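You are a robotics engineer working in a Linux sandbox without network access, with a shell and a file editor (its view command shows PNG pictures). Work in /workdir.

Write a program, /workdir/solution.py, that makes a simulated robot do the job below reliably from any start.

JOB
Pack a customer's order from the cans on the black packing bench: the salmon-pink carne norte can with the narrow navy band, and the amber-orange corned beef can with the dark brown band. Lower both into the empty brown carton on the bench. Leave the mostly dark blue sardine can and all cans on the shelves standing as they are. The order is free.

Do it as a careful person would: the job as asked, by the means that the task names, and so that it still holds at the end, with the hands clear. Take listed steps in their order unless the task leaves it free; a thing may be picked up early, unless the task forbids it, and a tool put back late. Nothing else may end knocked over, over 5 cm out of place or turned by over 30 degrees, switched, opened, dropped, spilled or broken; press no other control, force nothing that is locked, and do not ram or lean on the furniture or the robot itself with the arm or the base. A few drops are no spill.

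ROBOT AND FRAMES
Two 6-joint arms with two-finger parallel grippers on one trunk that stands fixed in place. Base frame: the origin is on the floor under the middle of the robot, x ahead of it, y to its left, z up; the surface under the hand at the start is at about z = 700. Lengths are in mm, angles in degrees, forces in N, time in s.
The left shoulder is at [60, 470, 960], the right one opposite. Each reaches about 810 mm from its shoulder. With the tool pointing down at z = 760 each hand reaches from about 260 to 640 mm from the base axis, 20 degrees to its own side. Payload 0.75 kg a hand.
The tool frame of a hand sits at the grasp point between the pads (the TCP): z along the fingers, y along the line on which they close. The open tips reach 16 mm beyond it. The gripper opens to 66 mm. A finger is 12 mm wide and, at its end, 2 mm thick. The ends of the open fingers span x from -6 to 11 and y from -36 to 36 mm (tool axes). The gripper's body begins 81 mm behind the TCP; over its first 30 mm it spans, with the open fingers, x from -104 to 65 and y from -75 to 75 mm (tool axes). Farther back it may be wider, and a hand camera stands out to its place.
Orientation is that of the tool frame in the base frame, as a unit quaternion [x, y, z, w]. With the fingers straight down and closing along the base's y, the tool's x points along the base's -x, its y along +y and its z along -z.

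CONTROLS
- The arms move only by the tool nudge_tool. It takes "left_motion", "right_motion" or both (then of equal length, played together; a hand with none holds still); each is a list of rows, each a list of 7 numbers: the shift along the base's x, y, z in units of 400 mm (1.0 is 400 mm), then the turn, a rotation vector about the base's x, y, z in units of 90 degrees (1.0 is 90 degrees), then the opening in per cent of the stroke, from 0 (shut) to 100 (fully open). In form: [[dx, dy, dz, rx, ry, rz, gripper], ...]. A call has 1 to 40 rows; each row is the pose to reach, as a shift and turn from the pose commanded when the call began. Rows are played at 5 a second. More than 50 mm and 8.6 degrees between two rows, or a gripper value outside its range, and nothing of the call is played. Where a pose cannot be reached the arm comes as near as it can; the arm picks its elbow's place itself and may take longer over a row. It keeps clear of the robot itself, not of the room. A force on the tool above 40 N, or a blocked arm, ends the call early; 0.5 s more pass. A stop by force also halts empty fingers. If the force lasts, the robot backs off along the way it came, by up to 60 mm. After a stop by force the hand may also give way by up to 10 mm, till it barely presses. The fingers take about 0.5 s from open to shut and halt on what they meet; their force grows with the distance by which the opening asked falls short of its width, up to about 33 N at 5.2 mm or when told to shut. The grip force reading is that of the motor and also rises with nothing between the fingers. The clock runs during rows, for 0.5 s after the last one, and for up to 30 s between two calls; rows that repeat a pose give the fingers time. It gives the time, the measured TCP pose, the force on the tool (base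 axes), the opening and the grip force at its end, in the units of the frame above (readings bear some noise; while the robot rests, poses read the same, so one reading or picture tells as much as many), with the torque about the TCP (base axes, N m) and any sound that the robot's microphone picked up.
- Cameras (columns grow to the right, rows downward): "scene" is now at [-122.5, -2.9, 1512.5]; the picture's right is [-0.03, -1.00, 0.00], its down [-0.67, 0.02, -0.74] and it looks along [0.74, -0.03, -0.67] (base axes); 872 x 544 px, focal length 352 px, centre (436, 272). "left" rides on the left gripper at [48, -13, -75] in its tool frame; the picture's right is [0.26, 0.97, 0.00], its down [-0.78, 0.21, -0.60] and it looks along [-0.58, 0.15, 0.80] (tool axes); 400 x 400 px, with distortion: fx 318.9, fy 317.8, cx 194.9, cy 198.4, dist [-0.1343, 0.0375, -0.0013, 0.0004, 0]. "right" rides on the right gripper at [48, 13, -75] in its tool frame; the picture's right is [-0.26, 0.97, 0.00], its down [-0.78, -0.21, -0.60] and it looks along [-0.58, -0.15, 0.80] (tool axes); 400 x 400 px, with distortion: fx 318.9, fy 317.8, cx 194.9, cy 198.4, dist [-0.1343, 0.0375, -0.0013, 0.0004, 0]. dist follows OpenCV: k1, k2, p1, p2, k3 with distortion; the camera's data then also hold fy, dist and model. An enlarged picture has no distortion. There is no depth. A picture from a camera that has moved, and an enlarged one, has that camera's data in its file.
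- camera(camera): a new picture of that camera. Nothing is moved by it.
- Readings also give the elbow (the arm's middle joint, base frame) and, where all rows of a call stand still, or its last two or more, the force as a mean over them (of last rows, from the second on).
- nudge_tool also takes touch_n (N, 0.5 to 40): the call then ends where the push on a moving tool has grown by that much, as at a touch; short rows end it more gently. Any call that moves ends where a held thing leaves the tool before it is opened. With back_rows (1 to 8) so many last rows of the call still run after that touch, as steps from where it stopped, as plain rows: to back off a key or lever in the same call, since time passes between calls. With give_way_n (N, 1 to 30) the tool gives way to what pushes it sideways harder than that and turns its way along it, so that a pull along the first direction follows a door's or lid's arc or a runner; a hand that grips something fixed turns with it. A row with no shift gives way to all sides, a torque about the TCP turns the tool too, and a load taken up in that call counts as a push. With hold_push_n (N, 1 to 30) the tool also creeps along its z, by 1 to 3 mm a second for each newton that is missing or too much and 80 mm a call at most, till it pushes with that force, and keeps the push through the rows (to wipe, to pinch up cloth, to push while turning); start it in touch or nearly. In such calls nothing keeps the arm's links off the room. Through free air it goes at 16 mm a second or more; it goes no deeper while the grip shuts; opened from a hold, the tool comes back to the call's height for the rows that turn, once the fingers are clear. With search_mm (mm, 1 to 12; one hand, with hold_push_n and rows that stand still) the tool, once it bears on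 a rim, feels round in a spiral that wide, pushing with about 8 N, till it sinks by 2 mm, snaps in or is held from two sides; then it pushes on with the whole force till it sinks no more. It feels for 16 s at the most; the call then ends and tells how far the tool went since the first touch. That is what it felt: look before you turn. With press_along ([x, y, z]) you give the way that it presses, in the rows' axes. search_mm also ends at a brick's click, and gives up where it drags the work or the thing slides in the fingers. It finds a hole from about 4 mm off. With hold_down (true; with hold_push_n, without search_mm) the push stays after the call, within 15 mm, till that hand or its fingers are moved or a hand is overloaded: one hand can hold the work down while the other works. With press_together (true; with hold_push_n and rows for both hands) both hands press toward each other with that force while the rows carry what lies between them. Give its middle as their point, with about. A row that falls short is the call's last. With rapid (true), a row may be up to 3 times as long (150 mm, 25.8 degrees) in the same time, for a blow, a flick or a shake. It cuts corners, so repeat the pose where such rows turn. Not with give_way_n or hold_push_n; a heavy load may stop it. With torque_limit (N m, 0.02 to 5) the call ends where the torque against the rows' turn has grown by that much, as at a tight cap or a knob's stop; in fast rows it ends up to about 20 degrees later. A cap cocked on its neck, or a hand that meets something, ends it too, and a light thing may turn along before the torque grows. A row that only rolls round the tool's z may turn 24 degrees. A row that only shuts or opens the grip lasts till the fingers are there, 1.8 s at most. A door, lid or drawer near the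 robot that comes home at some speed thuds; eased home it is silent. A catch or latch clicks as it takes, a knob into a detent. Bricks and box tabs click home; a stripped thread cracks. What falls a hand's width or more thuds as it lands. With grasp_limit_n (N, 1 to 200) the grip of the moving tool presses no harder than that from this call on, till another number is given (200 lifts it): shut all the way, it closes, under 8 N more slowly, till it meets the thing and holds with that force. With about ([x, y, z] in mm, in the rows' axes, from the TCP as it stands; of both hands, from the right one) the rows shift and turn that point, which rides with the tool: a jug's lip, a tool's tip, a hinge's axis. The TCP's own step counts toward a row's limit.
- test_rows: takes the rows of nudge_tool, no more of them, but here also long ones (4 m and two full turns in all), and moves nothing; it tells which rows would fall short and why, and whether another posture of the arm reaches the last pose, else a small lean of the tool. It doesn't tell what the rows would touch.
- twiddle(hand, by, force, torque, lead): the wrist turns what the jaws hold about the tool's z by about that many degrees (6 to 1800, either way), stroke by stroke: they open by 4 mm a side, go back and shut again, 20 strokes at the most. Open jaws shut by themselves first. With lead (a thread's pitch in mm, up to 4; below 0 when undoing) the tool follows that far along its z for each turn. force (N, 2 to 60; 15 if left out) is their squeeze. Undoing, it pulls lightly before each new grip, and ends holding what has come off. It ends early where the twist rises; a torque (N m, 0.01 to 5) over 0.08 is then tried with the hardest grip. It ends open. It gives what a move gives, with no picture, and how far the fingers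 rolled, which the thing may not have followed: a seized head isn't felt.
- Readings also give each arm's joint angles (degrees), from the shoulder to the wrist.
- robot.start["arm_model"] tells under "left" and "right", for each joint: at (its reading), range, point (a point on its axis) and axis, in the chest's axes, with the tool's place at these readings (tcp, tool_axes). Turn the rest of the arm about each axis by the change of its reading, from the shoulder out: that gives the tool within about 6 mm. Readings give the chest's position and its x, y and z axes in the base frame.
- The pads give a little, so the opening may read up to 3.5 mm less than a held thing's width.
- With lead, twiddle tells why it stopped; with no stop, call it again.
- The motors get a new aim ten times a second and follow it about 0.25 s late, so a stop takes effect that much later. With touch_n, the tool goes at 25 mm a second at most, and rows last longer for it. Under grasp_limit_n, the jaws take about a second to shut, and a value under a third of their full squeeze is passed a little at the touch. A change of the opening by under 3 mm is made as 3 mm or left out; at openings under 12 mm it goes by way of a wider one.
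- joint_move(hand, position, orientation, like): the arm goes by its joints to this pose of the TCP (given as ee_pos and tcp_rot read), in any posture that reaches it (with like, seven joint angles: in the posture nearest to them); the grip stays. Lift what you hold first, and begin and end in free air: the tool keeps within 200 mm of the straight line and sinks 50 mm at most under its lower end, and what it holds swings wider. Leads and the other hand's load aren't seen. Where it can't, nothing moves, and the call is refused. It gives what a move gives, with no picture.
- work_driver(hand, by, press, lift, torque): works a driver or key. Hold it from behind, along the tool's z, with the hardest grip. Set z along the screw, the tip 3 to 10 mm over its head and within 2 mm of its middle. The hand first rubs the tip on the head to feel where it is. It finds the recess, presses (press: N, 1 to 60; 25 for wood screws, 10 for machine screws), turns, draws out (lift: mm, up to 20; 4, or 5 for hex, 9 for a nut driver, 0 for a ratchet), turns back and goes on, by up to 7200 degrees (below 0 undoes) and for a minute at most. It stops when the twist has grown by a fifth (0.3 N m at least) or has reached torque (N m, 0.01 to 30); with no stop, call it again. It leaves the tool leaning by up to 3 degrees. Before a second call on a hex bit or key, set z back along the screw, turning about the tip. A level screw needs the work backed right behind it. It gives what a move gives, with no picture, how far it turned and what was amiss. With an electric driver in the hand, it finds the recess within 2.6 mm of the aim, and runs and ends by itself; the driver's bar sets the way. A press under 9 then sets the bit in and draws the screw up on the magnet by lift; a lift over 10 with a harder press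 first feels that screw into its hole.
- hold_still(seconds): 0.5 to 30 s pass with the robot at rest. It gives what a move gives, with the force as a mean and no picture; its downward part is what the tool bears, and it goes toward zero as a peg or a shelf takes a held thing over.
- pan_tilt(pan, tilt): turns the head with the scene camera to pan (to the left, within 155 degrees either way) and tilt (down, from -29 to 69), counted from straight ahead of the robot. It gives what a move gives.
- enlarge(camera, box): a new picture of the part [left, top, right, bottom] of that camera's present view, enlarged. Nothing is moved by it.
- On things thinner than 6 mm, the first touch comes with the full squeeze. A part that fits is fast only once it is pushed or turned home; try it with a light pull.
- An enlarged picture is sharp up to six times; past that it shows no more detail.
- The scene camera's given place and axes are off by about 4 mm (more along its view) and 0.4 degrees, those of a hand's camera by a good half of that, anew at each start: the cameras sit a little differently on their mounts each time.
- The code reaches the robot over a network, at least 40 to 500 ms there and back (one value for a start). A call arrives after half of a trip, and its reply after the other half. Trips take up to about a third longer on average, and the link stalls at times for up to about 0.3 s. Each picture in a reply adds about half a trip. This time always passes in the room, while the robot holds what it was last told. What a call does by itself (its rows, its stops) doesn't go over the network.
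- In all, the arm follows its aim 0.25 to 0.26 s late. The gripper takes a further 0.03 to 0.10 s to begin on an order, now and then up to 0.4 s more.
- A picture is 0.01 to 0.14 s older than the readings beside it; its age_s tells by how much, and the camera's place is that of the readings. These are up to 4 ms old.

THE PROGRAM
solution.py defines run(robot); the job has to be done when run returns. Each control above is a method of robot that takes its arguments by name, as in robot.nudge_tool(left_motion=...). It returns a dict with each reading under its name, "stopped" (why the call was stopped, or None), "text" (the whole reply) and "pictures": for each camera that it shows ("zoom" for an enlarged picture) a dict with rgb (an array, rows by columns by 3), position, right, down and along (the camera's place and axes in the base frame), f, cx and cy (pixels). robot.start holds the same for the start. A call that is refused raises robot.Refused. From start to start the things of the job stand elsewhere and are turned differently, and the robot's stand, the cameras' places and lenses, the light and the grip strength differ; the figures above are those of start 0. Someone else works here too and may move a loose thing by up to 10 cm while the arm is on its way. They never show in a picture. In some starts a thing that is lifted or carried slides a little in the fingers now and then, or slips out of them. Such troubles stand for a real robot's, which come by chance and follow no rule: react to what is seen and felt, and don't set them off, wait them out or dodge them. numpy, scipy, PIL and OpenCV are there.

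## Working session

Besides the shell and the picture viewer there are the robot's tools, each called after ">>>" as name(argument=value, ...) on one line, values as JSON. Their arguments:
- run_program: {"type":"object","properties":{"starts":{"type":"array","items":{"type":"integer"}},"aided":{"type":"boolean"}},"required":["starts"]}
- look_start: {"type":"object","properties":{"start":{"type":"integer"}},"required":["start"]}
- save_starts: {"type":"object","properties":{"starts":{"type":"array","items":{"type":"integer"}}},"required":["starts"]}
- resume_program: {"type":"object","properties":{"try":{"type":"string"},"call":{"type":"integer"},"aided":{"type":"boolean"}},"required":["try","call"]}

Start 0 reads:
clock: 0.0
left_ee_pos: [281.1, 72.0, 1095.5]
left_tcp_rot: [0.0, 1.0, 0.005, -0.003]
left_ft_force: [0.1, -0.1, -0.5]
left_moment: [0.0, -0.01, 0.02]
left_gripper_width: 66.0
left_gripper_force: 0.1
left_joint angles: [61.0, 22.2, 0.0, 52.3, 0.0, 106.2, 60.9]
left_elbow: [141.9, 323.0, 1215.0]
right_ee_pos: [304.5, -180.9, 1083.9]
right_tcp_rot: [-0.001, 1.0, -0.004, -0.003]
right_ft_force: [0.0, -0.3, 0.3]
right_moment: [-0.04, 0.04, 0.0]
right_gripper_width: 66.0
right_gripper_force: 0.0
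right_joint angles: [49.8, 4.4, 0.0, 80.1, 0.0, 96.1, 49.7]
right_elbow: [112.9, -407.0, 1254.9]
chest position: [0.0, -0.0, 960.0]
chest axes: [[1.0, 0.0, 0.0], [0.0, 1.0, 0.0], [0.0, 0.0, 1.0]]
head pan, tilt: [-1.9, 42.0]
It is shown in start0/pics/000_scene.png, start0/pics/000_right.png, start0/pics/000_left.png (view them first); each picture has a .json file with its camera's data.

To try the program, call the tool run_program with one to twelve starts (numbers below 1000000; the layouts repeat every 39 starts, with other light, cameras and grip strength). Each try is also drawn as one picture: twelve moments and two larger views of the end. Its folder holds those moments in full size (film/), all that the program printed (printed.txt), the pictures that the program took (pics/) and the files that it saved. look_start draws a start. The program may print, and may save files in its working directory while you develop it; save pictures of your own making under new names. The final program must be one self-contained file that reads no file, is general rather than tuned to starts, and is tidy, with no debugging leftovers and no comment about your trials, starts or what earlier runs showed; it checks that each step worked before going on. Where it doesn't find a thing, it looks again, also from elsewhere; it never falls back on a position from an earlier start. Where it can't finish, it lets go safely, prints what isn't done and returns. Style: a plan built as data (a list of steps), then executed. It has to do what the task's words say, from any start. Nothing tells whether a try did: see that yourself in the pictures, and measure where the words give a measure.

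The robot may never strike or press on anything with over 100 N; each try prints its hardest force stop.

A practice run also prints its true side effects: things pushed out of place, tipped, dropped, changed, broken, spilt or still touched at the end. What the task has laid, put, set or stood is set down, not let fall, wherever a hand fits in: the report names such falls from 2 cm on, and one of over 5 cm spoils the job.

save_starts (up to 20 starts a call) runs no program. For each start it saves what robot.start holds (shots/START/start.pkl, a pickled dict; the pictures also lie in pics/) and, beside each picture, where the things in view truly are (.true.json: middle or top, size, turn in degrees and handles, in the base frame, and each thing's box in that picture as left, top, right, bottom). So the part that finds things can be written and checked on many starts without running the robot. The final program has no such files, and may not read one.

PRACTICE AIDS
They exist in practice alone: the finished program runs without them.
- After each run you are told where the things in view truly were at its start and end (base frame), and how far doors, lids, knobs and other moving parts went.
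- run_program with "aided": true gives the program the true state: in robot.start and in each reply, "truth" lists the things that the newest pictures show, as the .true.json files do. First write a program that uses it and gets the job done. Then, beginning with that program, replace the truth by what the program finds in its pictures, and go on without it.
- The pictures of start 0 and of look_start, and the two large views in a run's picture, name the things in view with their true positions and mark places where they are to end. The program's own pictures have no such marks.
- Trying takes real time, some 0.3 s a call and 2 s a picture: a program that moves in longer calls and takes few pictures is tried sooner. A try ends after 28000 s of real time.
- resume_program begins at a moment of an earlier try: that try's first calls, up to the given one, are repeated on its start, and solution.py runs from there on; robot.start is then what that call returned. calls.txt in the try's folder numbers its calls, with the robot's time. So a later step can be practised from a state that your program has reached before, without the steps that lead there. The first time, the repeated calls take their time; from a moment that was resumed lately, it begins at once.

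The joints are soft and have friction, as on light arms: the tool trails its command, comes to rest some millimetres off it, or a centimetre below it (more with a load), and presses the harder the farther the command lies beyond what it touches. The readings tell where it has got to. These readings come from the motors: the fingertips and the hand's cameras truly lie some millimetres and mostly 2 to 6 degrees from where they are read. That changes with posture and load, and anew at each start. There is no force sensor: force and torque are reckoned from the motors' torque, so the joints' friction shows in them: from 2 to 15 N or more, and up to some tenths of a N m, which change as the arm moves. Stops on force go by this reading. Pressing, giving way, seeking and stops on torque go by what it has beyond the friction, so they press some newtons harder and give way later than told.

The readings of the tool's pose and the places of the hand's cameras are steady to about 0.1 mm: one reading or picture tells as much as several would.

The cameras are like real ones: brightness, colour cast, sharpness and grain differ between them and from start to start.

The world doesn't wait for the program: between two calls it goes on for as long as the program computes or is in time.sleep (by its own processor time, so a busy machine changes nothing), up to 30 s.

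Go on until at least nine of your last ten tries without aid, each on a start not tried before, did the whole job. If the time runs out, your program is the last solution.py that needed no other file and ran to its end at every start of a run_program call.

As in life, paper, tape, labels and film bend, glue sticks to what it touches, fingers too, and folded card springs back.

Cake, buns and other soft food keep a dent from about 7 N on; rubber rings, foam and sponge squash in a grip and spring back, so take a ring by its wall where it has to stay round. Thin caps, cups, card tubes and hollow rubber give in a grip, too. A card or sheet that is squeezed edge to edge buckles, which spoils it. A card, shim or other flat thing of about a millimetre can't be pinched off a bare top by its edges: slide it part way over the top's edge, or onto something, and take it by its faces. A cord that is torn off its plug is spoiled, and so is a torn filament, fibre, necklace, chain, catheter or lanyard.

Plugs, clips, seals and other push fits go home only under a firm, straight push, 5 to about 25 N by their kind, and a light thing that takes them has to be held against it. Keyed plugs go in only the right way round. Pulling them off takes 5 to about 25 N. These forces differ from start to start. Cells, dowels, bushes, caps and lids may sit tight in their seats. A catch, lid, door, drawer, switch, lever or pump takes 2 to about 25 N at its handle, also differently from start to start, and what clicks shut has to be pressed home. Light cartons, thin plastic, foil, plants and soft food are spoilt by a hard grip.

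```bash
cd /workdir; ls -laR . | head -50; for f in start0/pics/*.json; do echo $f; cat $f; echo; done; nproc; python3 -V
```

```text
.:
total 16
drwxr-xr-x  4 agent agent 4096 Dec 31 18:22 .
drwxr-xr-x 22 root  root  4096 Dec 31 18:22 ..
drwxr-xr-x  2 agent agent 4096 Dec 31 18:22 pics
drwxr-xr-x  3 agent agent 4096 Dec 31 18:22 start0

./pics:
total 8
drwxr-xr-x 2 agent agent 4096 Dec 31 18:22 .
drwxr-xr-x 4 agent agent 4096 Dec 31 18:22 ..

./start0:
total 12
drwxr-xr-x 3 agent agent 4096 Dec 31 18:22 .
drwxr-xr-x 4 agent agent 4096 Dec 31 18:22 ..
drwxr-xr-x 2 agent agent 4096 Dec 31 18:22 pics

./start0/pics:
total 1180
drwxr-xr-x 2 agent agent   4096 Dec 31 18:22 .
drwxr-xr-x 3 agent agent   4096 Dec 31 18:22 ..
-rw-r--r-- 1 agent agent    273 Jan  1  1970 000_left.json
-rw-r--r-- 1 agent agent 234425 Jan  1  1970 000_left.png
-rw-r--r-- 1 agent agent    273 Jan  1  1970 000_right.json
-rw-r--r-- 1 agent agent 210208 Jan  1  1970 000_right.png
-rw-r--r-- 1 agent agent    195 Jan  1  1970 000_scene.json
-rw-r--r-- 1 agent agent 736952 Jan  1  1970 000_scene.png
start0/pics/000_left.json
{"position": [233.5, 58.7, 1170.7], "right": [-0.256, 0.9666, 0.0124], "down": [0.7783, 0.1986, 0.5957], "along": [0.5733, 0.1621, -0.8031], "f": 318.9, "cx": 194.9, "cy": 198.4, "fy": 317.8, "dist": [-0.1343, 0.0375, -0.0013, 0.0004, 0], "model": "radial", "age_s": 0.023}
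start0/pics/000_right.json
{"position": [256.7, -168.4, 1158.6], "right": [0.255, 0.9669, -0.0085], "down": [0.7785, -0.2, 0.595], "along": [0.5736, -0.1584, -0.8037], "f": 318.9, "cx": 194.9, "cy": 198.4, "fy": 317.8, "dist": [-0.1343, 0.0375, -0.0013, 0.0004, 0], "model": "radial", "age_s": 0.029}
start0/pics/000_scene.json
{"position": [-122.5, -2.9, 1512.5], "right": [-0.034, -0.9994, 0.0], "down": [-0.6685, 0.0227, -0.7434], "along": [0.743, -0.0253, -0.6688], "f": 351.5, "cx": 436.0, "cy": 272.0, "age_s": 0.037}
2
Python 3.13.15
```

View /workdir/start0/pics/000_scene.png

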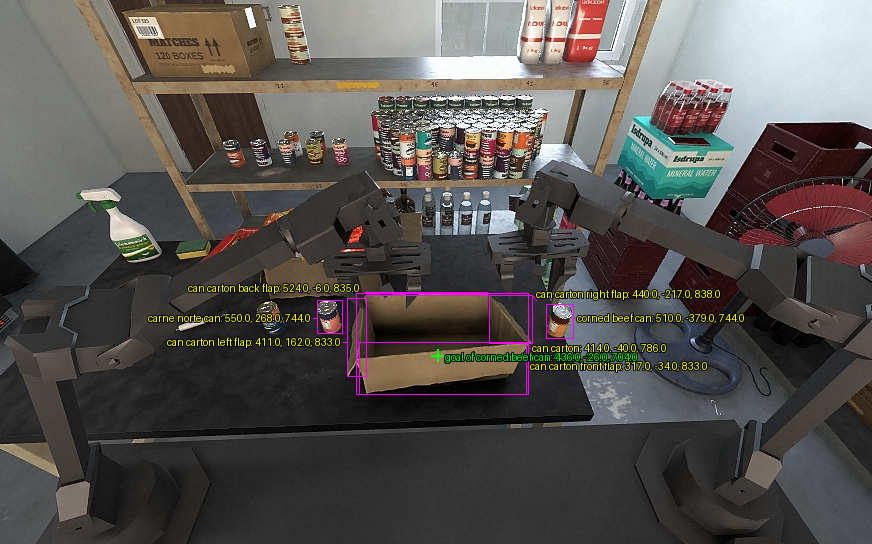

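View /workdir/start0/pics/000_left.png

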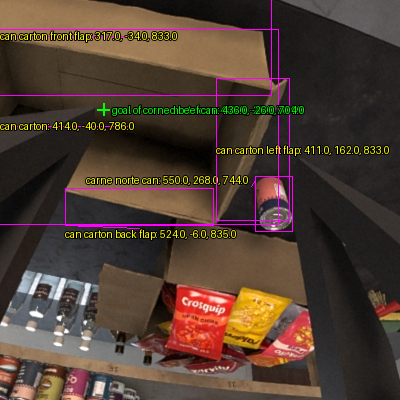

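View /workdir/start0/pics/000_right.png

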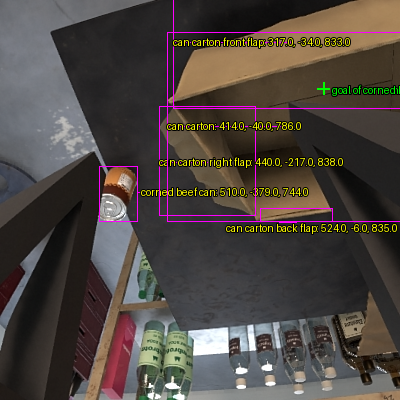

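>>> save_starts(starts=[0,1,2,3,4,5,6,7,8,9,10,11,12,13,14,15,16,17,18,19])

```text
shots/0: start.pkl, pics/000_scene.true.json, pics/000_right.true.json, pics/000_left.true.json
shots/1: start.pkl, pics/000_scene.true.json, pics/000_right.true.json, pics/000_left.true.json
shots/2: start.pkl, pics/000_scene.true.json, pics/000_right.true.json, pics/000_left.true.json
shots/3: start.pkl, pics/000_scene.true.json, pics/000_right.true.json, pics/000_left.true.json
shots/4: start.pkl, pics/000_scene.true.json, pics/000_right.true.json, pics/000_left.true.json
shots/5: start.pkl, pics/000_scene.true.json, pics/000_right.true.json, pics/000_left.true.json
shots/6: start.pkl, pics/000_scene.true.json, pics/000_right.true.json, pics/000_left.true.json
shots/7: start.pkl, pics/000_scene.true.json, pics/000_right.true.json, pics/000_left.true.json
shots/8: start.pkl, pics/000_scene.true.json, pics/000_right.true.json, pics/000_left.true.json
shots/9: start.pkl, pics/000_scene.true.json, pics/000_right.true.json, pics/000_left.true.json
shots/10: start.pkl, pics/000_scene.true.json, pics/000_right.true.json, pics/000_left.true.json
shots/11: start.pkl, pics/000_scene.true.json, pics/000_right.true.json, pics/000_left.true.json
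shots/12: start.pkl, pics/000_scene.true.json, pics/000_right.true.json, pics/000_left.true.json
shots/13: start.pkl, pics/000_scene.true.json, pics/000_right.true.json, pics/000_left.true.json
shots/14: start.pkl, pics/000_scene.true.json, pics/000_right.true.json, pics/000_left.true.json
shots/15: start.pkl, pics/000_scene.true.json, pics/000_right.true.json, pics/000_left.true.json
shots/16: start.pkl, pics/000_scene.true.json, pics/000_right.true.json, pics/000_left.true.json
shots/17: start.pkl, pics/000_scene.true.json, pics/000_right.true.json, pics/000_left.true.json
shots/18: start.pkl, pics/000_scene.true.json, pics/000_right.true.json, pics/000_left.true.json
shots/19: start.pkl, pics/000_scene.true.json, pics/000_right.true.json, pics/000_left.true.json
```

>>> look_start(start=1)

```text
clock: 0.0
left_ee_pos: [315.2, 161.6, 1059.2]
left_tcp_rot: [0.001, 1.0, 0.004, -0.004]
left_ft_force: [-0.3, 1.0, 0.8]
left_moment: [-0.02, 0.03, 0.03]
left_gripper_width: 65.9
left_gripper_force: 0.0
left_joint angles: [50.4, 8.4, 0.0, 79.5, 0.0, 92.8, 50.2]
left_elbow: [126.0, 390.9, 1248.0]
right_ee_pos: [326.4, -137.0, 1058.4]
right_tcp_rot: [-0.001, 1.0, -0.005, -0.003]
right_ft_force: [-0.3, -0.4, -0.2]
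right_moment: [0.0, -0.03, 0.01]
right_gripper_width: 65.9
right_gripper_force: 0.0
right_joint angles: [51.4, 13.9, 0.0, 72.0, 0.0, 94.8, 51.3]
right_elbow: [140.8, -369.1, 1236.9]
chest position: [-0.2, -0.0, 960.0]
chest axes: [[1.0, 0.0, 0.0], [0.0, 1.0, 0.0], [0.0, 0.0, 1.0]]
head pan, tilt: [-2.6, 38.8]
pictures: runs/002_start1/pics/000_scene.png, runs/002_start1/pics/000_right.png, runs/002_start1/pics/000_left.png
```

```bash
cd /workdir; ls shots/0 shots/0/pics; cat shots/0/pics/000_scene.true.json; echo; python3 -c "
import pickle
d=pickle.load(open('shots/0/start.pkl','rb'))
for k,v in d.items():
    if k=='pictures':
        for c,p in v.items(): print(c,{a:(b if a!='rgb' else b.shape) for a,b in p.items()})
    else: print(k,repr(v))
"
```

```text
shots/0:
pics
start.pkl

shots/0/pics:
000_left.json
000_left.png
000_left.true.json
000_right.json
000_right.png
000_right.true.json
000_scene.json
000_scene.png
000_scene.true.json
{"time_s": 0.0, "things": [{"name": "carne norte can", "centre": [550.0, 268.0, 744.0], "size": [53.0, 53.0, 88.0], "yaw": 37.0, "tilt": 0, "foot_top_z": [700.0, 788.0], "box": [317, 300, 342, 333]}, {"name": "can carton", "top": [436.0, -26.0, 704.0], "size": [317.0, 132.0], "yaw": -90.0}, {"name": "corned beef can", "centre": [510.0, -379.0, 744.0], "size": [53.0, 53.0, 88.0], "yaw": -7.0, "tilt": 0, "foot_top_z": [700.0, 788.0], "box": [546, 304, 573, 338]}, {"name": "can carton front flap", "centre": [317.0, -34.0, 833.0], "handles": [[312.0, -44.0, 813.0]], "moves": "turns", "axis": [0.08, -1.0, 0.0], "pivot": [318.0, 138.0, 874.0], "now": 252.0, "shut_open": [0.0, 130.0], "box": [359, 342, 526, 394]}, {"name": "can carton right flap", "centre": [440.0, -217.0, 838.0], "handles": [[440.0, -234.0, 819.0]], "moves": "turns", "axis":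 [0.93, 0.37, 0.0], "pivot": [353.0, -226.0, 869.0], "now": 232.0, "shut_open": [0.0, 130.0], "box": [489, 295, 532, 343]}, {"name": "can carton left flap", "centre": [411.0, 162.0, 833.0], "handles": [[410.0, 172.0, 811.0]], "moves": "turns", "axis": [-1.0, -0.02, 0.0], "pivot": [500.0, 147.0, 869.0], "now": 245.0, "shut_open": [0.0, 130.0], "box": [347, 298, 366, 376]}, {"name": "can carton back flap", "centre": [524.0, -6.0, 835.0], "handles": [[533.0, -10.0, 816.0]], "moves": "turns", "axis": [0.01, 1.0, 0.0], "pivot": [504.0, -161.0, 874.0], "now": 245.0, "shut_open": [0.0, 130.0], "box": [366, 292, 487, 295]}, {"name": "can carton", "centre": [414.0, -40.0, 786.0], "size": [378.0, 200.0, 173.0], "yaw": -90.0, "tilt": 0, "foot_top_z": [700.0, 873.0], "box": [356, 293, 528, 394]}]}
stopped None
text 'clock: 0.0\nleft_ee_pos: [281.1, 72.0, 1095.5]\nleft_tcp_rot: [0.0, 1.0, 0.005, -0.003]\nleft_ft_force: [0.1, -0.1, -0.5]\nleft_moment: [0.0, -0.01, 0.02]\nleft_gripper_width: 66.0\nleft_gripper_force: 0.1\nleft_joint angles: [61.0, 22.2, 0.0, 52.3, 0.0, 106.2, 60.9]\nleft_elbow: [141.9, 323.0, 1215.0]\nright_ee_pos: [304.5, -180.9, 1083.9]\nright_tcp_rot: [-0.001, 1.0, -0.004, -0.003]\nright_ft_force: [0.0, -0.3, 0.3]\nright_moment: [-0.04, 0.04, 0.0]\nright_gripper_width: 66.0\nright_gripper_force: 0.0\nright_joint angles: [49.8, 4.4, 0.0, 80.1, 0.0, 96.1, 49.7]\nright_elbow: [112.9, -407.0, 1254.9]\nchest position: [0.0, -0.0, 960.0]\nchest axes: [[1.0, 0.0, 0.0], [0.0, 1.0, 0.0], [0.0, 0.0, 1.0]]\nhead pan, tilt: [-1.9, 42.0]'
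clock 0.0
left_ee_pos [281.1, 72.0, 1095.5]
left_tcp_rot [0.0, 1.0, 0.005, -0.003]
left_ft_force [0.1, -0.1, -0.5]
left_moment [0.0, -0.01, 0.02]
left_gripper_width 66.0
left_gripper_force 0.1
left_joint angles [61.0, 22.2, 0.0, 52.3, 0.0, 106.2, 60.9]
left_elbow [141.9, 323.0, 1215.0]
right_ee_pos [304.5, -180.9, 1083.9]
right_tcp_rot [-0.001, 1.0, -0.004, -0.003]
right_ft_force [0.0, -0.3, 0.3]
right_moment [-0.04, 0.04, 0.0]
right_gripper_width 66.0
right_gripper_force 0.0
right_joint angles [49.8, 4.4, 0.0, 80.1, 0.0, 96.1, 49.7]
right_elbow [112.9, -407.0, 1254.9]
chest position [0.0, -0.0, 960.0]
chest axes [[1.0, 0.0, 0.0], [0.0, 1.0, 0.0], [0.0, 0.0, 1.0]]
head pan, tilt [-1.9, 42.0]
scene {'position': array([-122.5,   -2.9, 1512.5]), 'right': array([-0.034 , -0.9994,  0.    ]), 'down': array([-0.6685,  0.0227, -0.7434]), 'along': array([ 0.743 , -0.0253, -0.6688]), 'f': 351.5, 'cx': 436.0, 'cy': 272.0, 'age_s': 0.037, 'rgb': (544, 872, 3)}
right {'position': array([ 256.7, -168.4, 1158.6]), 'right': array([ 0.255 ,  0.9669, -0.0085]), 'down': array([ 0.7785, -0.2   ,  0.595 ]), 'along': array([ 0.5736, -0.1584, -0.8037]), 'f': 318.9, 'cx': 194.9, 'cy': 198.4, 'fy': 317.8, 'dist': array([-0.1343,  0.0375, -0.0013,  0.0004,  0.    ]), 'model': 'radial', 'age_s': 0.029, 'rgb': (400, 400, 3)}
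left {'position': array([ 233.5,   58.7, 1170.7]), 'right': array([-0.256 ,  0.9666,  0.0124]), 'down': array([0.7783, 0.1986, 0.5957]), 'along': array([ 0.5733,  0.1621, -0.8031]), 'f': 318.9, 'cx': 194.9, 'cy': 198.4, 'fy': 317.8, 'dist': array([-0.1343,  0.0375, -0.0013,  0.0004,  0.    ]), 'model': 'radial', 'age_s': 0.023, 'rgb': (400, 400, 3)}
arm_model {'left': {'at': [60.95, 22.24, 0.0, 52.29, 0.02, 106.2, 60.92], 'range': [[-175.0, 175.0], [-104.0, 70.0], [0.0, 0.0], [2.0, 178.0], [-175.0, 175.0], [-105.0, 126.0], [-175.0, 175.0]], 'point': [[60.0, 470.0, -48.1], [60.0, 470.0, 0.0], [60.0, 470.0, 0.0], [141.9, 322.6, 255.1], [235.5, 154.1, 308.5], [282.3, 69.8, 335.2], [281.6, 70.9, 230.4]], 'axis': [[0.0, 0.0, -1.0], [0.8742, 0.4856, 0.0], [0.0, 0.0, 0.0], [0.8742, 0.4856, 0.0], [-0.468, 0.8425, -0.2668], [0.8743, 0.4855, -0.0004], [0.0065, -0.011, 0.9999]], 'slides': [False, False, False, False, False, False, False], 'tcp': [281.1, 72.0, 135.4], 'tool_axes': [[-1.0, -0.0001, 0.0057], [0.0, 0.9999, 0.011], [-0.0057, 0.011, -0.9999]]}, 'right': {'at': [49.79, 4.36, 0.0, 80.11, -0.03, 96.13, 49.68], 'range': [[-175.0, 175.0], [-104.0, 70.0], [0.0, 0.0], [2.0, 178.0], [-175.0, 175.0], [-105.0, 126.0], [-175.0, 175.0]], 'point': [[60.0, -470.0, -48.0], [60.0, -470.0, 0.0], [60.0, -470.0, 0.0], [113.1, -407.2, 294.6], [241.6, -255.2, 313.9], [305.9, -179.2, 323.5], [305.2, -180.1, 218.8]], 'axis': [[0.0, 0.0, 1.0], [-0.7636, 0.6456, 0.0], [0.0, 0.0, 0.0], [-0.7636, 0.6456, 0.0], [0.6426, 0.7601, 0.0964], [-0.7636, 0.6457, -0.0005], [-0.0064, -0.0084, -0.9999]], 'slides': [False, False, False, False, False, False, False], 'tcp': [304.6, -180.9, 123.8], 'tool_axes': [[-1.0, -0.001, 0.0056], [-0.001, 1.0, -0.0084], [-0.0056, -0.0084, -0.9999]]}}
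```

View /workdir/runs/002_start1/pics/000_scene.png

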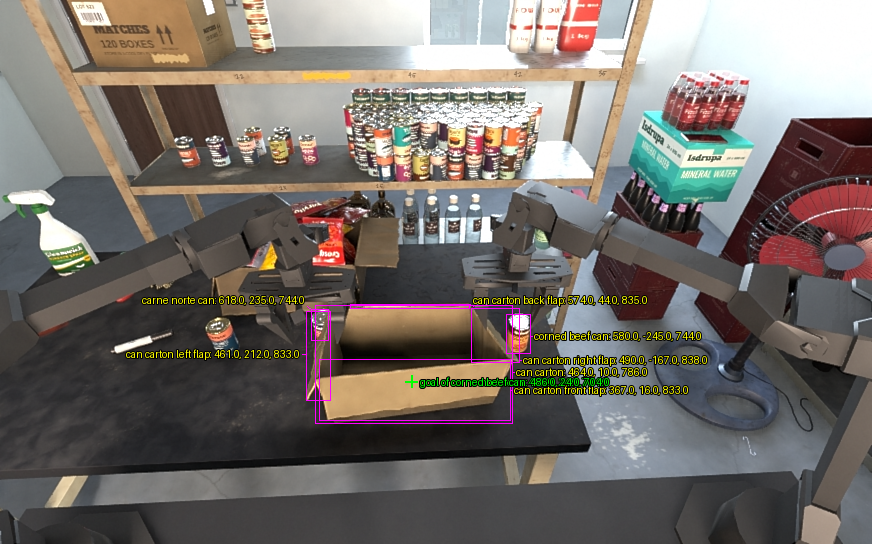

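```bash
cd /workdir; cat > tab.py <<'E'
import json,glob,pickle,sys,os
for s in sorted(int(x) for x in os.listdir('shots')):
    d=pickle.load(open(f'shots/{s}/start.pkl','rb'))
    T={}
    for c in ['left','right','scene']:
        for t in json.load(open(f'shots/{s}/pics/000_{c}.true.json'))['things']:
            T[t['name']+('_top' if 'top' in t else '')]=t
    def g(n,k='centre'): 
        return (T[n][k],T[n].get('yaw')) if n in T else None
    print(s,'CN',g('carne norte can'),'CB',g('corned beef can'),'box',g('can carton_top','top'),T.get('can carton_top',{}).get('size'),T.get('can carton',{}).get('size'),d['head pan, tilt'],d['chest position'],[k for k in T if 'carton' not in k and k not in('carne norte can','corned beef can')], d['pictures']['scene']['f'], d['pictures']['scene']['position'])
E
python3 tab.py
python3 - <<'E'
from PIL import Image
import pickle
for k in range(0,20,4):
    W=Image.new('RGB',(872*2,544*2))
    for i in range(4):
        d=pickle.load(open(f'/workdir/shots/{k+i}/start.pkl','rb'))
        W.paste(Image.fromarray(d['pictures']['scene']['rgb']),(872*(i%2),544*(i//2)))
    W.save(f'/workdir/pics/m{k}.png')
E
```

```text
0 CN ([550.0, 268.0, 744.0], 37.0) CB ([510.0, -379.0, 744.0], -7.0) box ([436.0, -26.0, 704.0], -90.0) [317.0, 132.0] [378.0, 200.0, 173.0] [-1.9, 42.0] [0.0, -0.0, 960.0] [] 351.5 [-122.5   -2.9 1512.5]
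1 CN ([618.0, 235.0, 744.0], -118.0) CB ([580.0, -245.0, 744.0], -80.0) box ([486.0, 24.0, 704.0], -90.0) [317.0, 132.0] [378.0, 200.0, 173.0] [-2.6, 38.8] [-0.2, -0.0, 960.0] [] 419.7 [-120.3   -3.9 1517.3]
2 CN ([525.0, 224.0, 744.0], -93.0) CB ([637.0, -336.0, 744.0], -92.0) box ([436.0, -26.0, 704.0], -90.0) [317.0, 132.0] [378.0, 200.0, 173.0] [-19.1, 44.7] [-0.1, 0.0, 960.1] [] 339.9 [-129.1  -27.  1508.6]
3 CN ([633.0, 283.0, 744.0], 124.0) CB ([648.0, -320.0, 744.0], 38.0) box ([486.0, -76.0, 704.0], -90.0) [317.0, 132.0] [378.0, 200.0, 173.0] [3.9, 52.0] [-0.1, 0.1, 960.0] [] 414.5 [-131.3    5.1 1498.4]
4 CN ([517.0, 317.0, 744.0], 32.0) CB ([629.0, -335.0, 744.0], 100.0) box ([436.0, -26.0, 704.0], -90.0) [317.0, 132.0] [378.0, 200.0, 173.0] [-8.0, 59.3] [-0.1, -0.1, 960.0] [] 348.3 [-139.5   -9.4 1489.4]
5 CN ([616.0, 224.0, 744.0], 14.0) CB ([652.0, -340.0, 744.0], -179.0) box ([436.0, -27.0, 704.0], -90.0) [317.0, 132.0] [378.0, 200.0, 173.0] [-9.6, 49.1] [-0.1, 0.0, 960.1] ['marker pen'] 380.6 [-129.5  -13.1 1502.4]
6 CN ([538.0, 215.0, 744.0], 168.0) CB ([534.0, -288.0, 744.0], -87.0) box ([386.0, -26.0, 704.0], -90.0) [317.0, 132.0] [378.0, 200.0, 173.0] [8.8, 62.4] [-0.1, -0.2, 960.0] ['corn chip bag', 'cheese puff bag'] 392.1 [-143.2    9.8 1485.8]
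7 CN ([492.0, 318.0, 744.0], -45.0) CB ([570.0, -363.0, 744.0], -42.0) box ([386.0, -26.0, 704.0], -90.0) [317.0, 132.0] [378.0, 200.0, 173.0] [-12.1, 42.3] [0.1, -0.2, 959.9] [] 357.0 [-124.5  -17.6 1512.1]
8 CN ([633.0, 309.0, 744.0], 140.0) CB ([644.0, -322.0, 744.0], 29.0) box None None [378.0, 200.0, 173.0] [3.7, 49.8] [0.0, -0.0, 960.1] [] 441.2 [-129.2    5.1 1501.3]
9 CN ([521.0, 307.0, 744.0], 85.0) CB ([592.0, -305.0, 744.0], -114.0) box ([437.0, 23.0, 704.0], -90.0) [317.0, 132.0] [378.0, 200.0, 173.0] [-12.5, 54.0] [0.0, 0.1, 960.1] [] 443.3 [-134.8  -15.9 1495.9]
10 CN ([469.0, 322.0, 744.0], -95.0) CB ([553.0, -277.0, 744.0], -76.0) box ([386.0, -26.0, 704.0], -90.0) [317.0, 132.0] [378.0, 200.0, 173.0] [8.7, 55.1] [-0.0, -0.2, 960.0] [] 404.0 [-135.1   11.1 1494.4]
11 CN ([547.0, 136.0, 744.0], 49.0) CB ([477.0, -420.0, 744.0], 24.0) box ([386.0, -77.0, 704.0], -90.0) [317.0, 132.0] [378.0, 200.0, 173.0] [-19.2, 54.7] [0.0, -0.0, 960.2] [] 427.3 [-138.   -24.  1494.9]
12 CN ([588.0, 324.0, 744.0], 118.0) CB ([566.0, -278.0, 744.0], 180.0) box ([486.0, -26.0, 704.0], -90.0) [317.0, 132.0] [378.0, 200.0, 173.0] [18.4, 41.1] [0.0, -0.0, 960.0] [] 344.1 [-126.2   26.9 1513.8]
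13 CN ([581.0, 206.0, 744.0], 163.0) CB ([549.0, -282.0, 744.0], 176.0) box ([436.0, -26.0, 704.0], -90.0) [317.0, 132.0] [378.0, 200.0, 173.0] [-12.5, 47.9] [-0.0, -0.0, 960.1] [] 358.1 [-129.2  -17.3 1504. ]
14 CN ([480.0, 251.0, 744.0], 131.0) CB ([538.0, -372.0, 744.0], 113.0) box ([386.0, -27.0, 704.0], -90.0) [317.0, 132.0] [378.0, 200.0, 173.0] [0.0, 46.3] [0.0, -0.0, 959.9] [] 357.0 [-125.9    0.  1506.3]
15 CN ([656.0, 187.0, 744.0], -142.0) CB ([649.0, -352.0, 744.0], 4.0) box ([486.0, -77.0, 704.0], -90.0) [317.0, 132.0] [378.0, 200.0, 173.0] [-6.9, 49.3] [0.1, 0.1, 959.9] ['marker pen'] 336.1 [-129.1   -9.4 1502.2]
16 CN ([509.0, 333.0, 744.0], -85.0) CB ([615.0, -323.0, 744.0], 26.0) box ([437.0, 23.0, 704.0], -90.0) [317.0, 132.0] [378.0, 200.0, 173.0] [-7.3, 54.0] [-0.1, 0.2, 960.1] [] 374.6 [-133.7   -9.4 1495.7]
17 CN ([581.0, 317.0, 744.0], -134.0) CB ([641.0, -276.0, 744.0], 61.0) box ([436.0, -27.0, 704.0], -90.0) [317.0, 132.0] [378.0, 200.0, 173.0] [-0.9, 57.0] [0.0, 0.1, 960.1] ['marker pen'] 389.2 [-1.364e+02 -1.000e+00  1.492e+03]
18 CN ([464.0, 353.0, 744.0], 19.0) CB ([621.0, -255.0, 744.0], -160.0) box ([387.0, 23.0, 704.0], -90.0) [317.0, 132.0] [378.0, 200.0, 173.0] [9.4, 51.9] [0.1, 0.2, 960.1] [] 389.3 [-132.1   12.4 1498.6]
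19 CN ([610.0, 305.0, 744.0], -56.0) CB ([602.0, -369.0, 744.0], 179.0) box ([436.0, -26.0, 704.0], -90.0) [317.0, 132.0] [378.0, 200.0, 173.0] [-2.9, 40.6] [0.0, -0.1, 960.0] ['marker pen'] 396.6 [-121.5   -4.3 1514.6]
```

View /workdir/pics/m0.png

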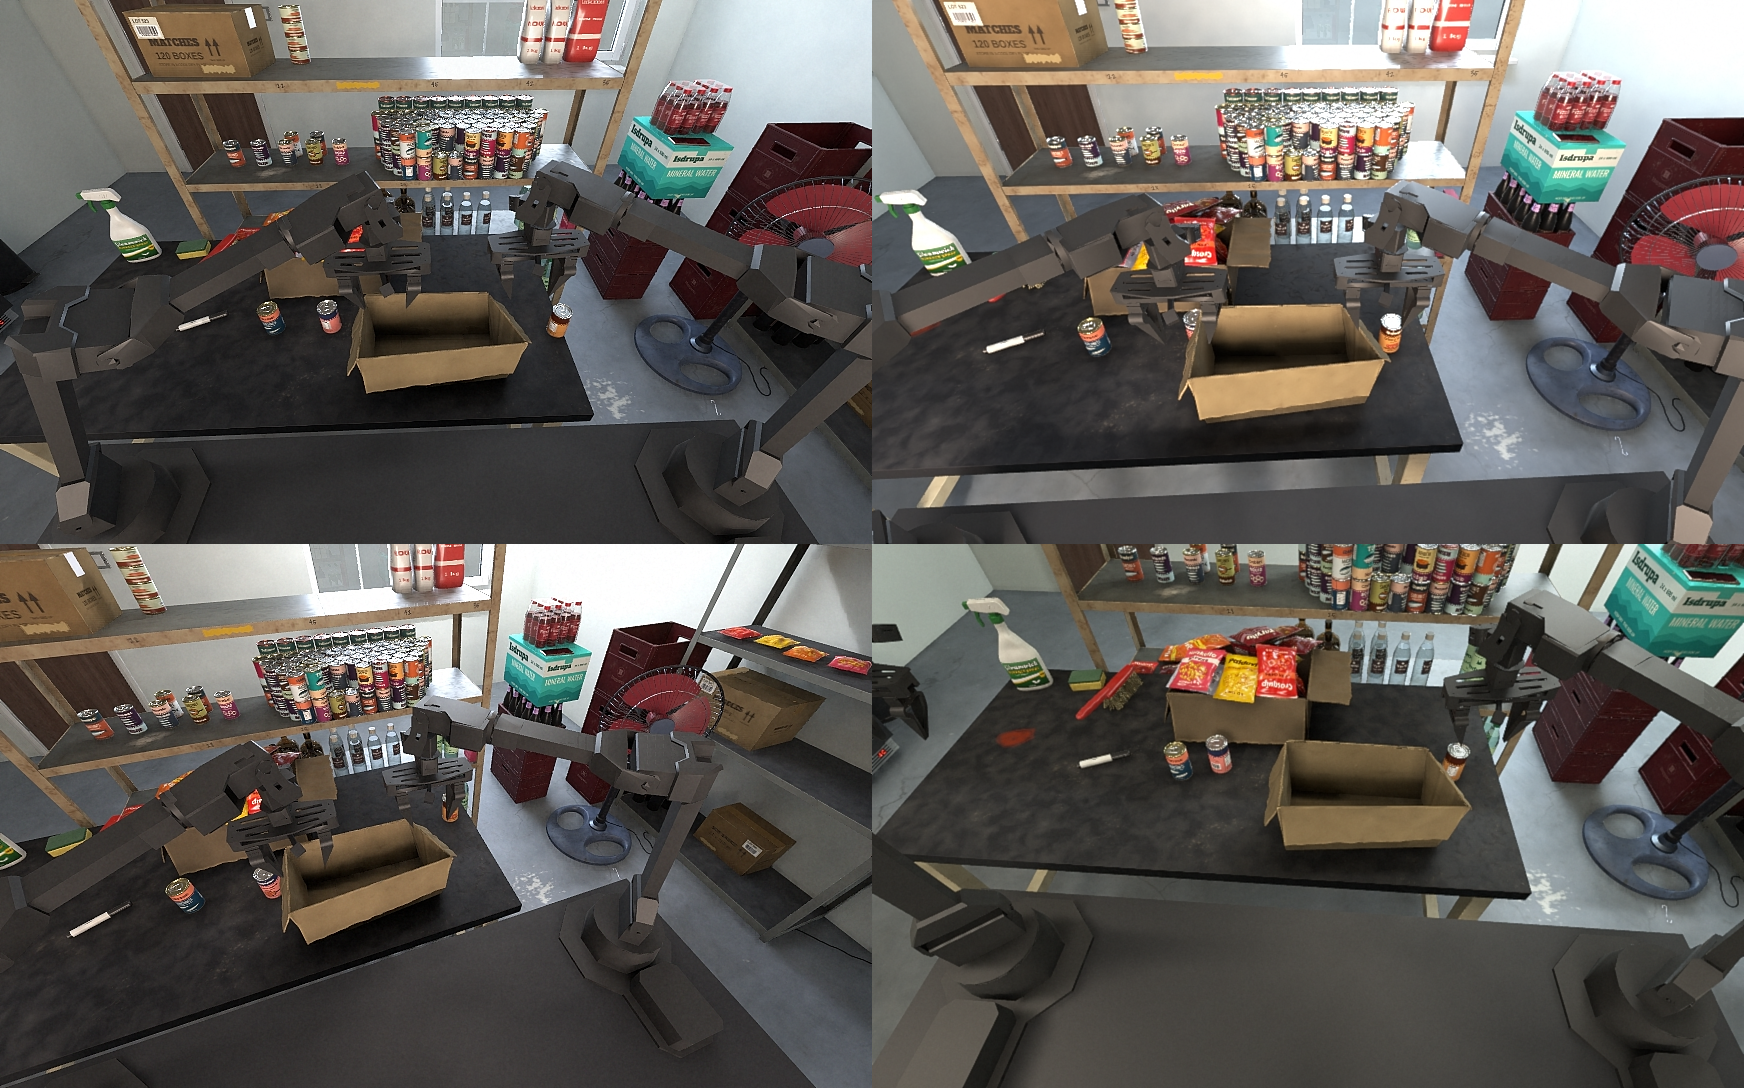

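View /workdir/pics/m4.png

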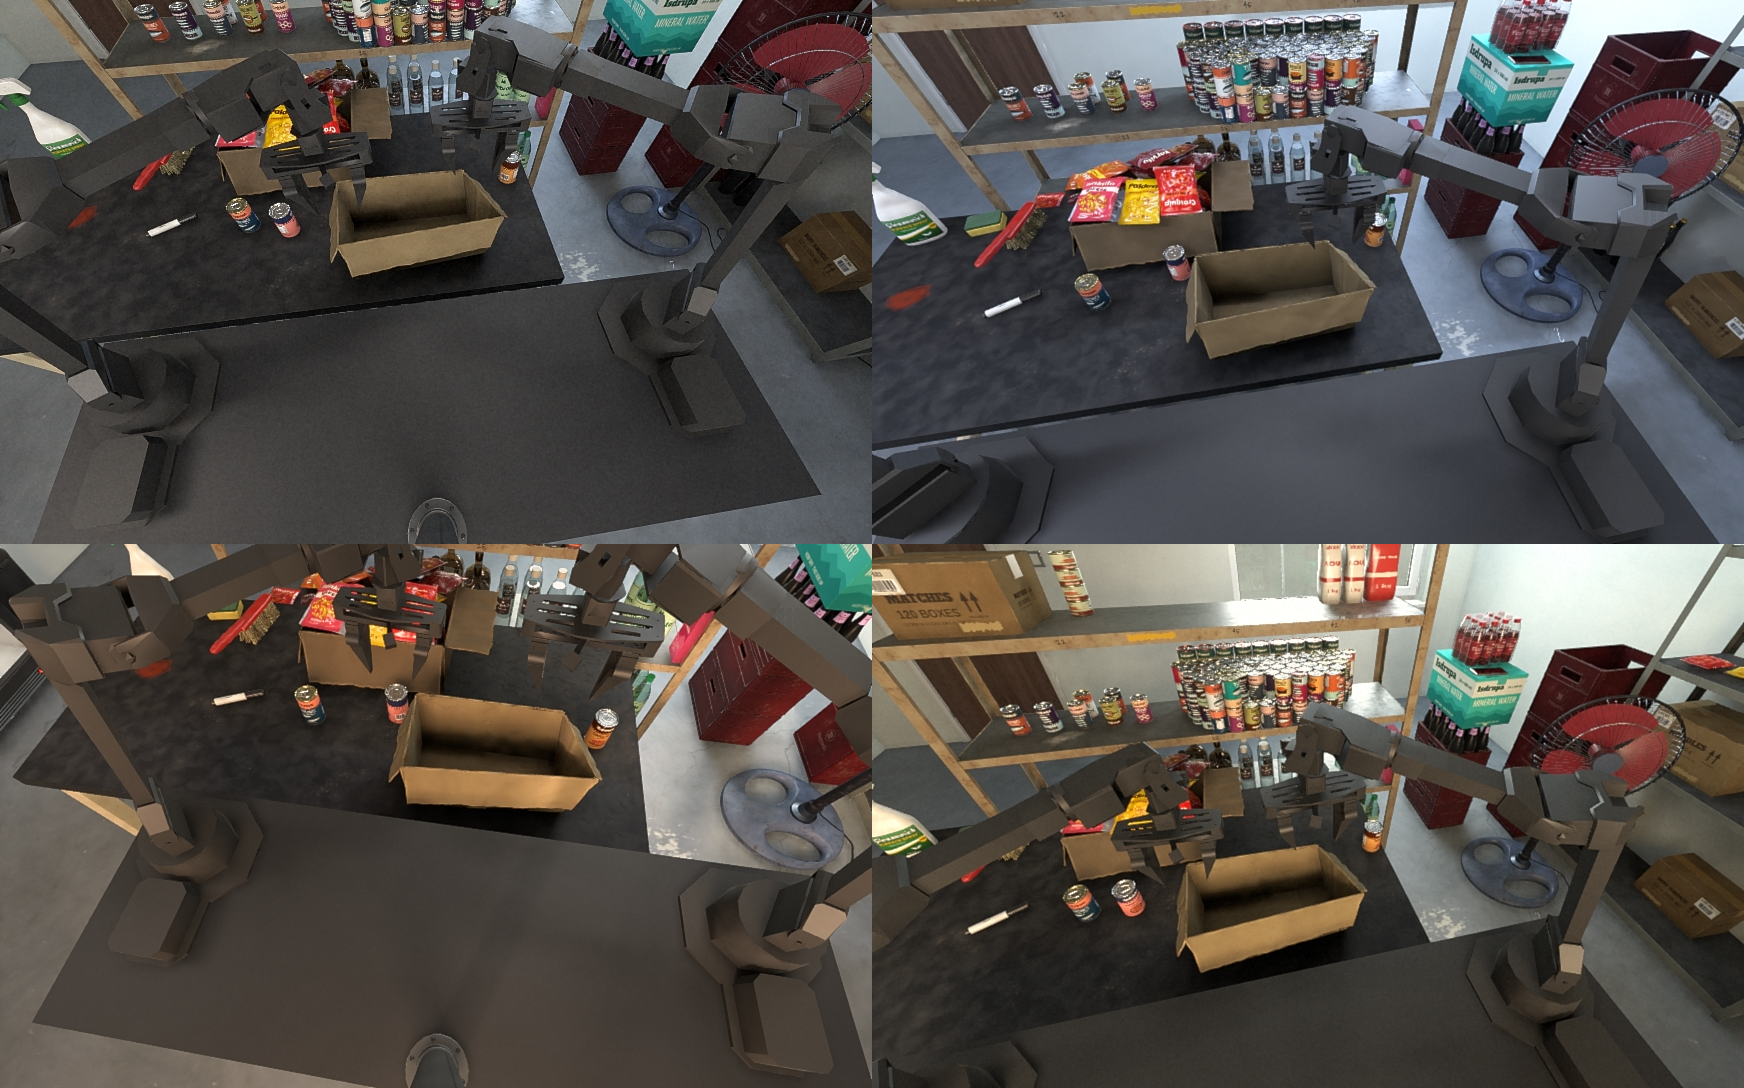

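```bash
cd /workdir; mkdir -p dev; cat > dev/explore_head.py <<'E'
import numpy as np, pickle, math
from scipy.spatial.transform import Rotation as Rot
SH={'left':np.array([60,470,960.]),'right':np.array([60,-470,960.])}
def frame(az,lean):
    """tool frame: fingers lean outward along azimuth az"""
    return Rot.from_euler('z',az,degrees=True)*Rot.from_euler('y',180-lean,degrees=True)
class B:
    def __init__(s,robot):
        s.r=robot; s.last=robot.start; s.grip={'left':100,'right':100}; s.log=[]
    def pose(s,h): return np.array(s.last[h+'_ee_pos']),Rot.from_quat(s.last[h+'_tcp_rot'])
    def keep(s,tag,r):
        s.log.append((tag,r)); return r
    def move(s,goals,step=30,turn=7,hold=1,**kw):
        n=1; D={}
        for h,(p,R) in goals.items():
            p0,R0=s.pose(h); d=np.array(p)-p0; w=(R*R0.inv()).as_rotvec(degrees=True)
            D[h]=(d,w); n=max(n,math.ceil(np.linalg.norm(d)/step),math.ceil(np.linalg.norm(w)/turn))
        a={h+'_motion':[[*(d*min(1,(i+1)/n)/400),*(w*min(1,(i+1)/n)/90),s.grip[h]] for i in range(n+hold)] for h,(d,w) in D.items()}
        r=s.r.nudge_tool(**a,**kw); s.last=r
        for h,(p,R) in goals.items():
            p1,R1=s.pose(h)
            print(h,'t',r['clock'],'goal',np.round(p),'err',np.round(p1-p,1),np.round((R1*R.inv()).as_rotvec(degrees=True),1),'F',r[h+'_ft_force'],'w',r[h+'_gripper_width'],r[h+'_gripper_force'],'J',r[h+'_joint angles'],r['stopped'],list(r.get('pictures',{})))
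        return s.keep('move',r)
    def save(s): pickle.dump(s.log,open('log.pkl','wb'))
def project(c,P):
    d=np.asarray(P,float)-c['position']; z=d@c['along']
    return np.stack([c['cx']+c['f']*(d@c['right'])/z,c['cy']+c['f']*(d@c['down'])/z],-1)
E
cat dev/explore_head.py > solution.py; cat >> solution.py <<'E'
def run(robot):
    b=B(robot)
    T={t['name']+('_top' if 'top' in t else ''):t for t in robot.start['truth']} if isinstance(robot.start['truth'],list) else robot.start['truth']
    print(T)
    r=b.move({'left':([300,600,1080],frame(25,0)),'right':([300,-620,1080],frame(-25,0))})
    print(r['text'])
    r=b.keep('pt',robot.pan_tilt(pan=0,tilt=48)); print(r['text'])
    sc=b.keep('scene',robot.camera(camera='scene'))['pictures']['scene']
    for n in ['carne norte can','corned beef can']:
        u,v=project(sc,T[n]['centre'])
        r=b.keep('zoom',robot.enlarge(camera='scene',box=[int(u-70),int(v-45),int(u+70),int(v+45)])); print(r['text']); print({k:(v if k!='rgb' else v.shape) for k,v in r['pictures']['zoom'].items()})
    u,v=project(sc,T['can carton']['centre'])
    r=b.keep('zoom',robot.enlarge(camera='scene',box=[int(u-140),int(v-90),int(u+140),int(v+90)]))
    # gripper shape
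    for az,lean in [(0,0),(-90,0),(-90,25)]:
        b.move({'left':([330,120,1080],frame(az,lean))})
        p,R=b.pose('left'); u,v=project(sc,p+R.apply([0,0,-80]))
        r=b.keep('zoom',robot.enlarge(camera='scene',box=[int(u-130),int(v-90),int(u+130),int(v+90)]))
    b.move({'left':([300,450,1080],frame(0,0))})
    for h,n in [('left','carne norte can'),('right','corned beef can')]:
        c=np.array(T[n]['centre']); d=c-SH[h]; az=math.degrees(math.atan2(d[1],d[0]))
        R=frame(az,15); top=c+[0,0,44]
        for back in [200,120,60,35]:
            b.move({h:(top+R.apply([0,0,-back]),R)})
            b.move({h:(top+R.apply([0,0,-back]),R)})
            r=b.keep('hand',robot.camera(camera=h)); print(r['truth'])
        r=b.keep('zoom',robot.enlarge(camera=h,box=[100,100,300,300]));print({k:(v if k!='rgb' else v.shape) for k,v in r['pictures']['zoom'].items()})
        print(robot.test_rows(**{h+'_motion':[[0.5,0,0,0,0,0,100]]}))
        b.move({h:(top+[-100,0,250],R)})
    b.save()
E
```

```text
(no output)
```

>>> run_program(starts=[0], aided=true)

```text
start 0: the program ran to its end; ended at 60 s after 43 calls; force stops 0; side effects: none; picture: runs/003_start0/film.png
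truly, at the start (base frame, mm): carne norte can middle [550.0, 268.0, 744.0], turned 37.0 degrees; can carton top [436.0, -26.0, 704.0], turned -90.0 degrees; corned beef can middle [510.0, -379.0, 744.0], turned -7.0 degrees; can carton front flap middle [317.0, -34.0, 833.0], turned to 252.0 degrees (shut 0.0, open 130.0); can carton right flap middle [440.0, -217.0, 838.0], turned to 232.0 degrees (shut 0.0, open 130.0); can carton left flap middle [411.0, 162.0, 833.0], turned to 245.0 degrees (shut 0.0, open 130.0); can carton back flap middle [524.0, -6.0, 835.0], turned to 245.0 degrees (shut 0.0, open 130.0); can carton middle [414.0, -40.0, 786.0], turned -90.0 degrees
truly, at the end (base frame, mm): carne norte can middle [550.0, 268.0, 744.0], turned 37.0 degrees; corned beef can middle [510.0, -379.0, 744.0], turned -7.0 degrees; can carton left flap middle [411.0, 162.0, 833.0], turned to 245.0 degrees (shut 0.0, open 130.0); can carton right flap middle [440.0, -217.0, 838.0], turned to 232.0 degrees (shut 0.0, open 130.0); cheese puff bag middle [731.0, 288.0, 877.0], turned -97.0 degrees; snack carton front flap middle [666.0, 293.0, 792.0], turned to 250.0 degrees (shut 0.0, open 130.0); corn chip bag middle [748.0, 195.0, 887.0], turned 101.0 degrees; wafer bag middle [734.0, 394.0, 896.0], turned -101.0 degrees; can carton back flap middle [524.0, -6.0, 835.0], turned to 245.0 degrees (shut 0.0, open 130.0); corn chip bag middle [746.0, 205.0, 846.0], turned 90.0 degrees; tomato sardine can middle [550.0, 430.0, 744.0], turned -90.0 degrees; milk candy bag middle [749.0, 402.0, 863.0], turned -14.0 degrees; can carton front flap middle [317.0, -34.0, 833.0], turned to 252.0 degrees (shut 0.0, open 130.0); can carton middle [414.0, -40.0, 786.0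], turned -90.0 degrees; choco bite bag middle [764.0, 153.0, 751.0], turned -82.0 degrees; choco bite bag middle [874.0, 268.0, 912.0], turned 128.0 degrees
truly, parts that move: can carton front flap turns from 0 (shut) to 130 (open) degrees: 252 at the start, 252 to 252 on the way, 252 at the end; can carton right flap turns from 0 (shut) to 130 (open) degrees: 232 at the start, 232 to 232 on the way, 232 at the end; can carton left flap turns from 0 (shut) to 130 (open) degrees: 245 at the start, 245 to 245 on the way, 245 at the end; can carton back flap turns from 0 (shut) to 130 (open) degrees: 245 at the start, 245 to 245 on the way, 245 at the end; snack carton front flap turns from 0 (shut) to 130 (open) degrees: 250 at the start, 250 to 250 on the way, 250 at the end
moves': 'turns', 'axis': [0.93, 0.37, 0.0], 'pivot': [353.0, -226.0, 869.0], 'now': 232.0, 'shut_open': [0.0, 130.0]}, {'name': 'can carton left flap', 'centre': [411.0, 162.0, 833.0], 'handles': [[410.0, 172.0, 811.0]], 'moves': 'turns', 'axis': [-1.0, -0.02, 0.0], 'pivot': [500.0, 147.0, 869.0], 'now': 245.0, 'shut_open': [0.0, 130.0]}, {'name': 'cheese puff bag', 'centre': [731.0, 288.0, 877.0], 'size': [105.0, 140.0, 35.0], 'yaw': -97.0, 'tilt': 17, 'foot_top_z': [840.0, 914.0]}, {'name': 'snack carton front flap', 'centre': [666.0, 293.0, 792.0], 'handles': [[658.0, 292.0, 769.0]], 'moves': 'turns', 'axis': [0.0, -1.0, 0.0], 'pivot': [688.0, 467.0, 852.0], 'now': 250.0, 'shut_open': [0.0, 130.0]}, {'name': 'corn chip bag', 'centre': [748.0, 195.0, 887.0], 'size': [105.0, 140.0, 33.0], 'yaw': 101.0, 'tilt': 31, 'foot_top_z': [830.0, 944.0]}, {'name': 'can carton back flap', 'centre': [524.0, -6.0, 835.0], 'handles': [[533.0, -10.0, 816.0]], 'moves': 'turns', 'axis': [0.01, 1.0, 0.0], 'pivot':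 [504.0, -161.0, 874.0], 'now': 245.0, 'shut_open': [0.0, 130.0]}, {'name': 'wafer bag', 'centre': [734.0, 394.0, 896.0], 'size': [105.0, 140.0, 36.0], 'yaw': -101.0, 'tilt': 13, 'foot_top_z': [860.0, 932.0]}, {'name': 'corn chip bag', 'centre': [746.0, 205.0, 846.0], 'size': [105.0, 140.0, 33.0], 'yaw': 90.0, 'tilt': 37, 'foot_top_z': [784.0, 907.0]}, {'name': 'tomato sardine can', 'centre': [550.0, 430.0, 744.0], 'size': [53.0, 53.0, 88.0], 'yaw': -90.0, 'tilt': 0, 'foot_top_z': [700.0, 788.0]}, {'name': 'milk candy bag', 'centre': [749.0, 402.0, 863.0], 'size': [105.0, 140.0, 33.0], 'yaw': -14.0, 'tilt': 13, 'foot_top_z': [833.0, 893.0]}, {'name': 'can carton', 'centre': [414.0, -40.0, 786.0], 'size': [378.0, 200.0, 173.0], 'yaw': -90.0, 'tilt': 0, 'foot_top_z': [700.0, 873.0]}, {'name': 'can carton front flap', 'centre': [317.0, -34.0, 833.0], 'handles': [[312.0, -44.0, 813.0]], 'moves': 'turns', 'axis': [0.08, -1.0, 0.0], 'pivot': [318.0, 138.0, 874.0], 'now': 252.0, 'shut_open': [0.0, 130.0]}, {'name': 'choco bite bag', 'centre': [764.0, 153.0, 751.0], 'size': [105.0, 140.0, 36.0], 'yaw': -82.0, 'tilt': 137, 'foot_top_z': [692.0, 810.0]}, {'name': 'choco bite bag', 'centre': [874.0, 268.0, 912.0], 'size': [105.0, 140.0, 33.0], 'yaw': 128.0, 'tilt': 16, 'foot_top_z': [877.0, 947.0]}], 'pictures': {}}
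right t 59.4 goal [ 410. -379. 1038.] err [  7.1  -1.6 -11.6] [-0.3  1.2  0.2] F [1.5, -0.3, -9.3] w 66.0 0.0 J [14.4, -6.7, 0.0, 105.3, -0.8, 67.8, 2.9] None []
```

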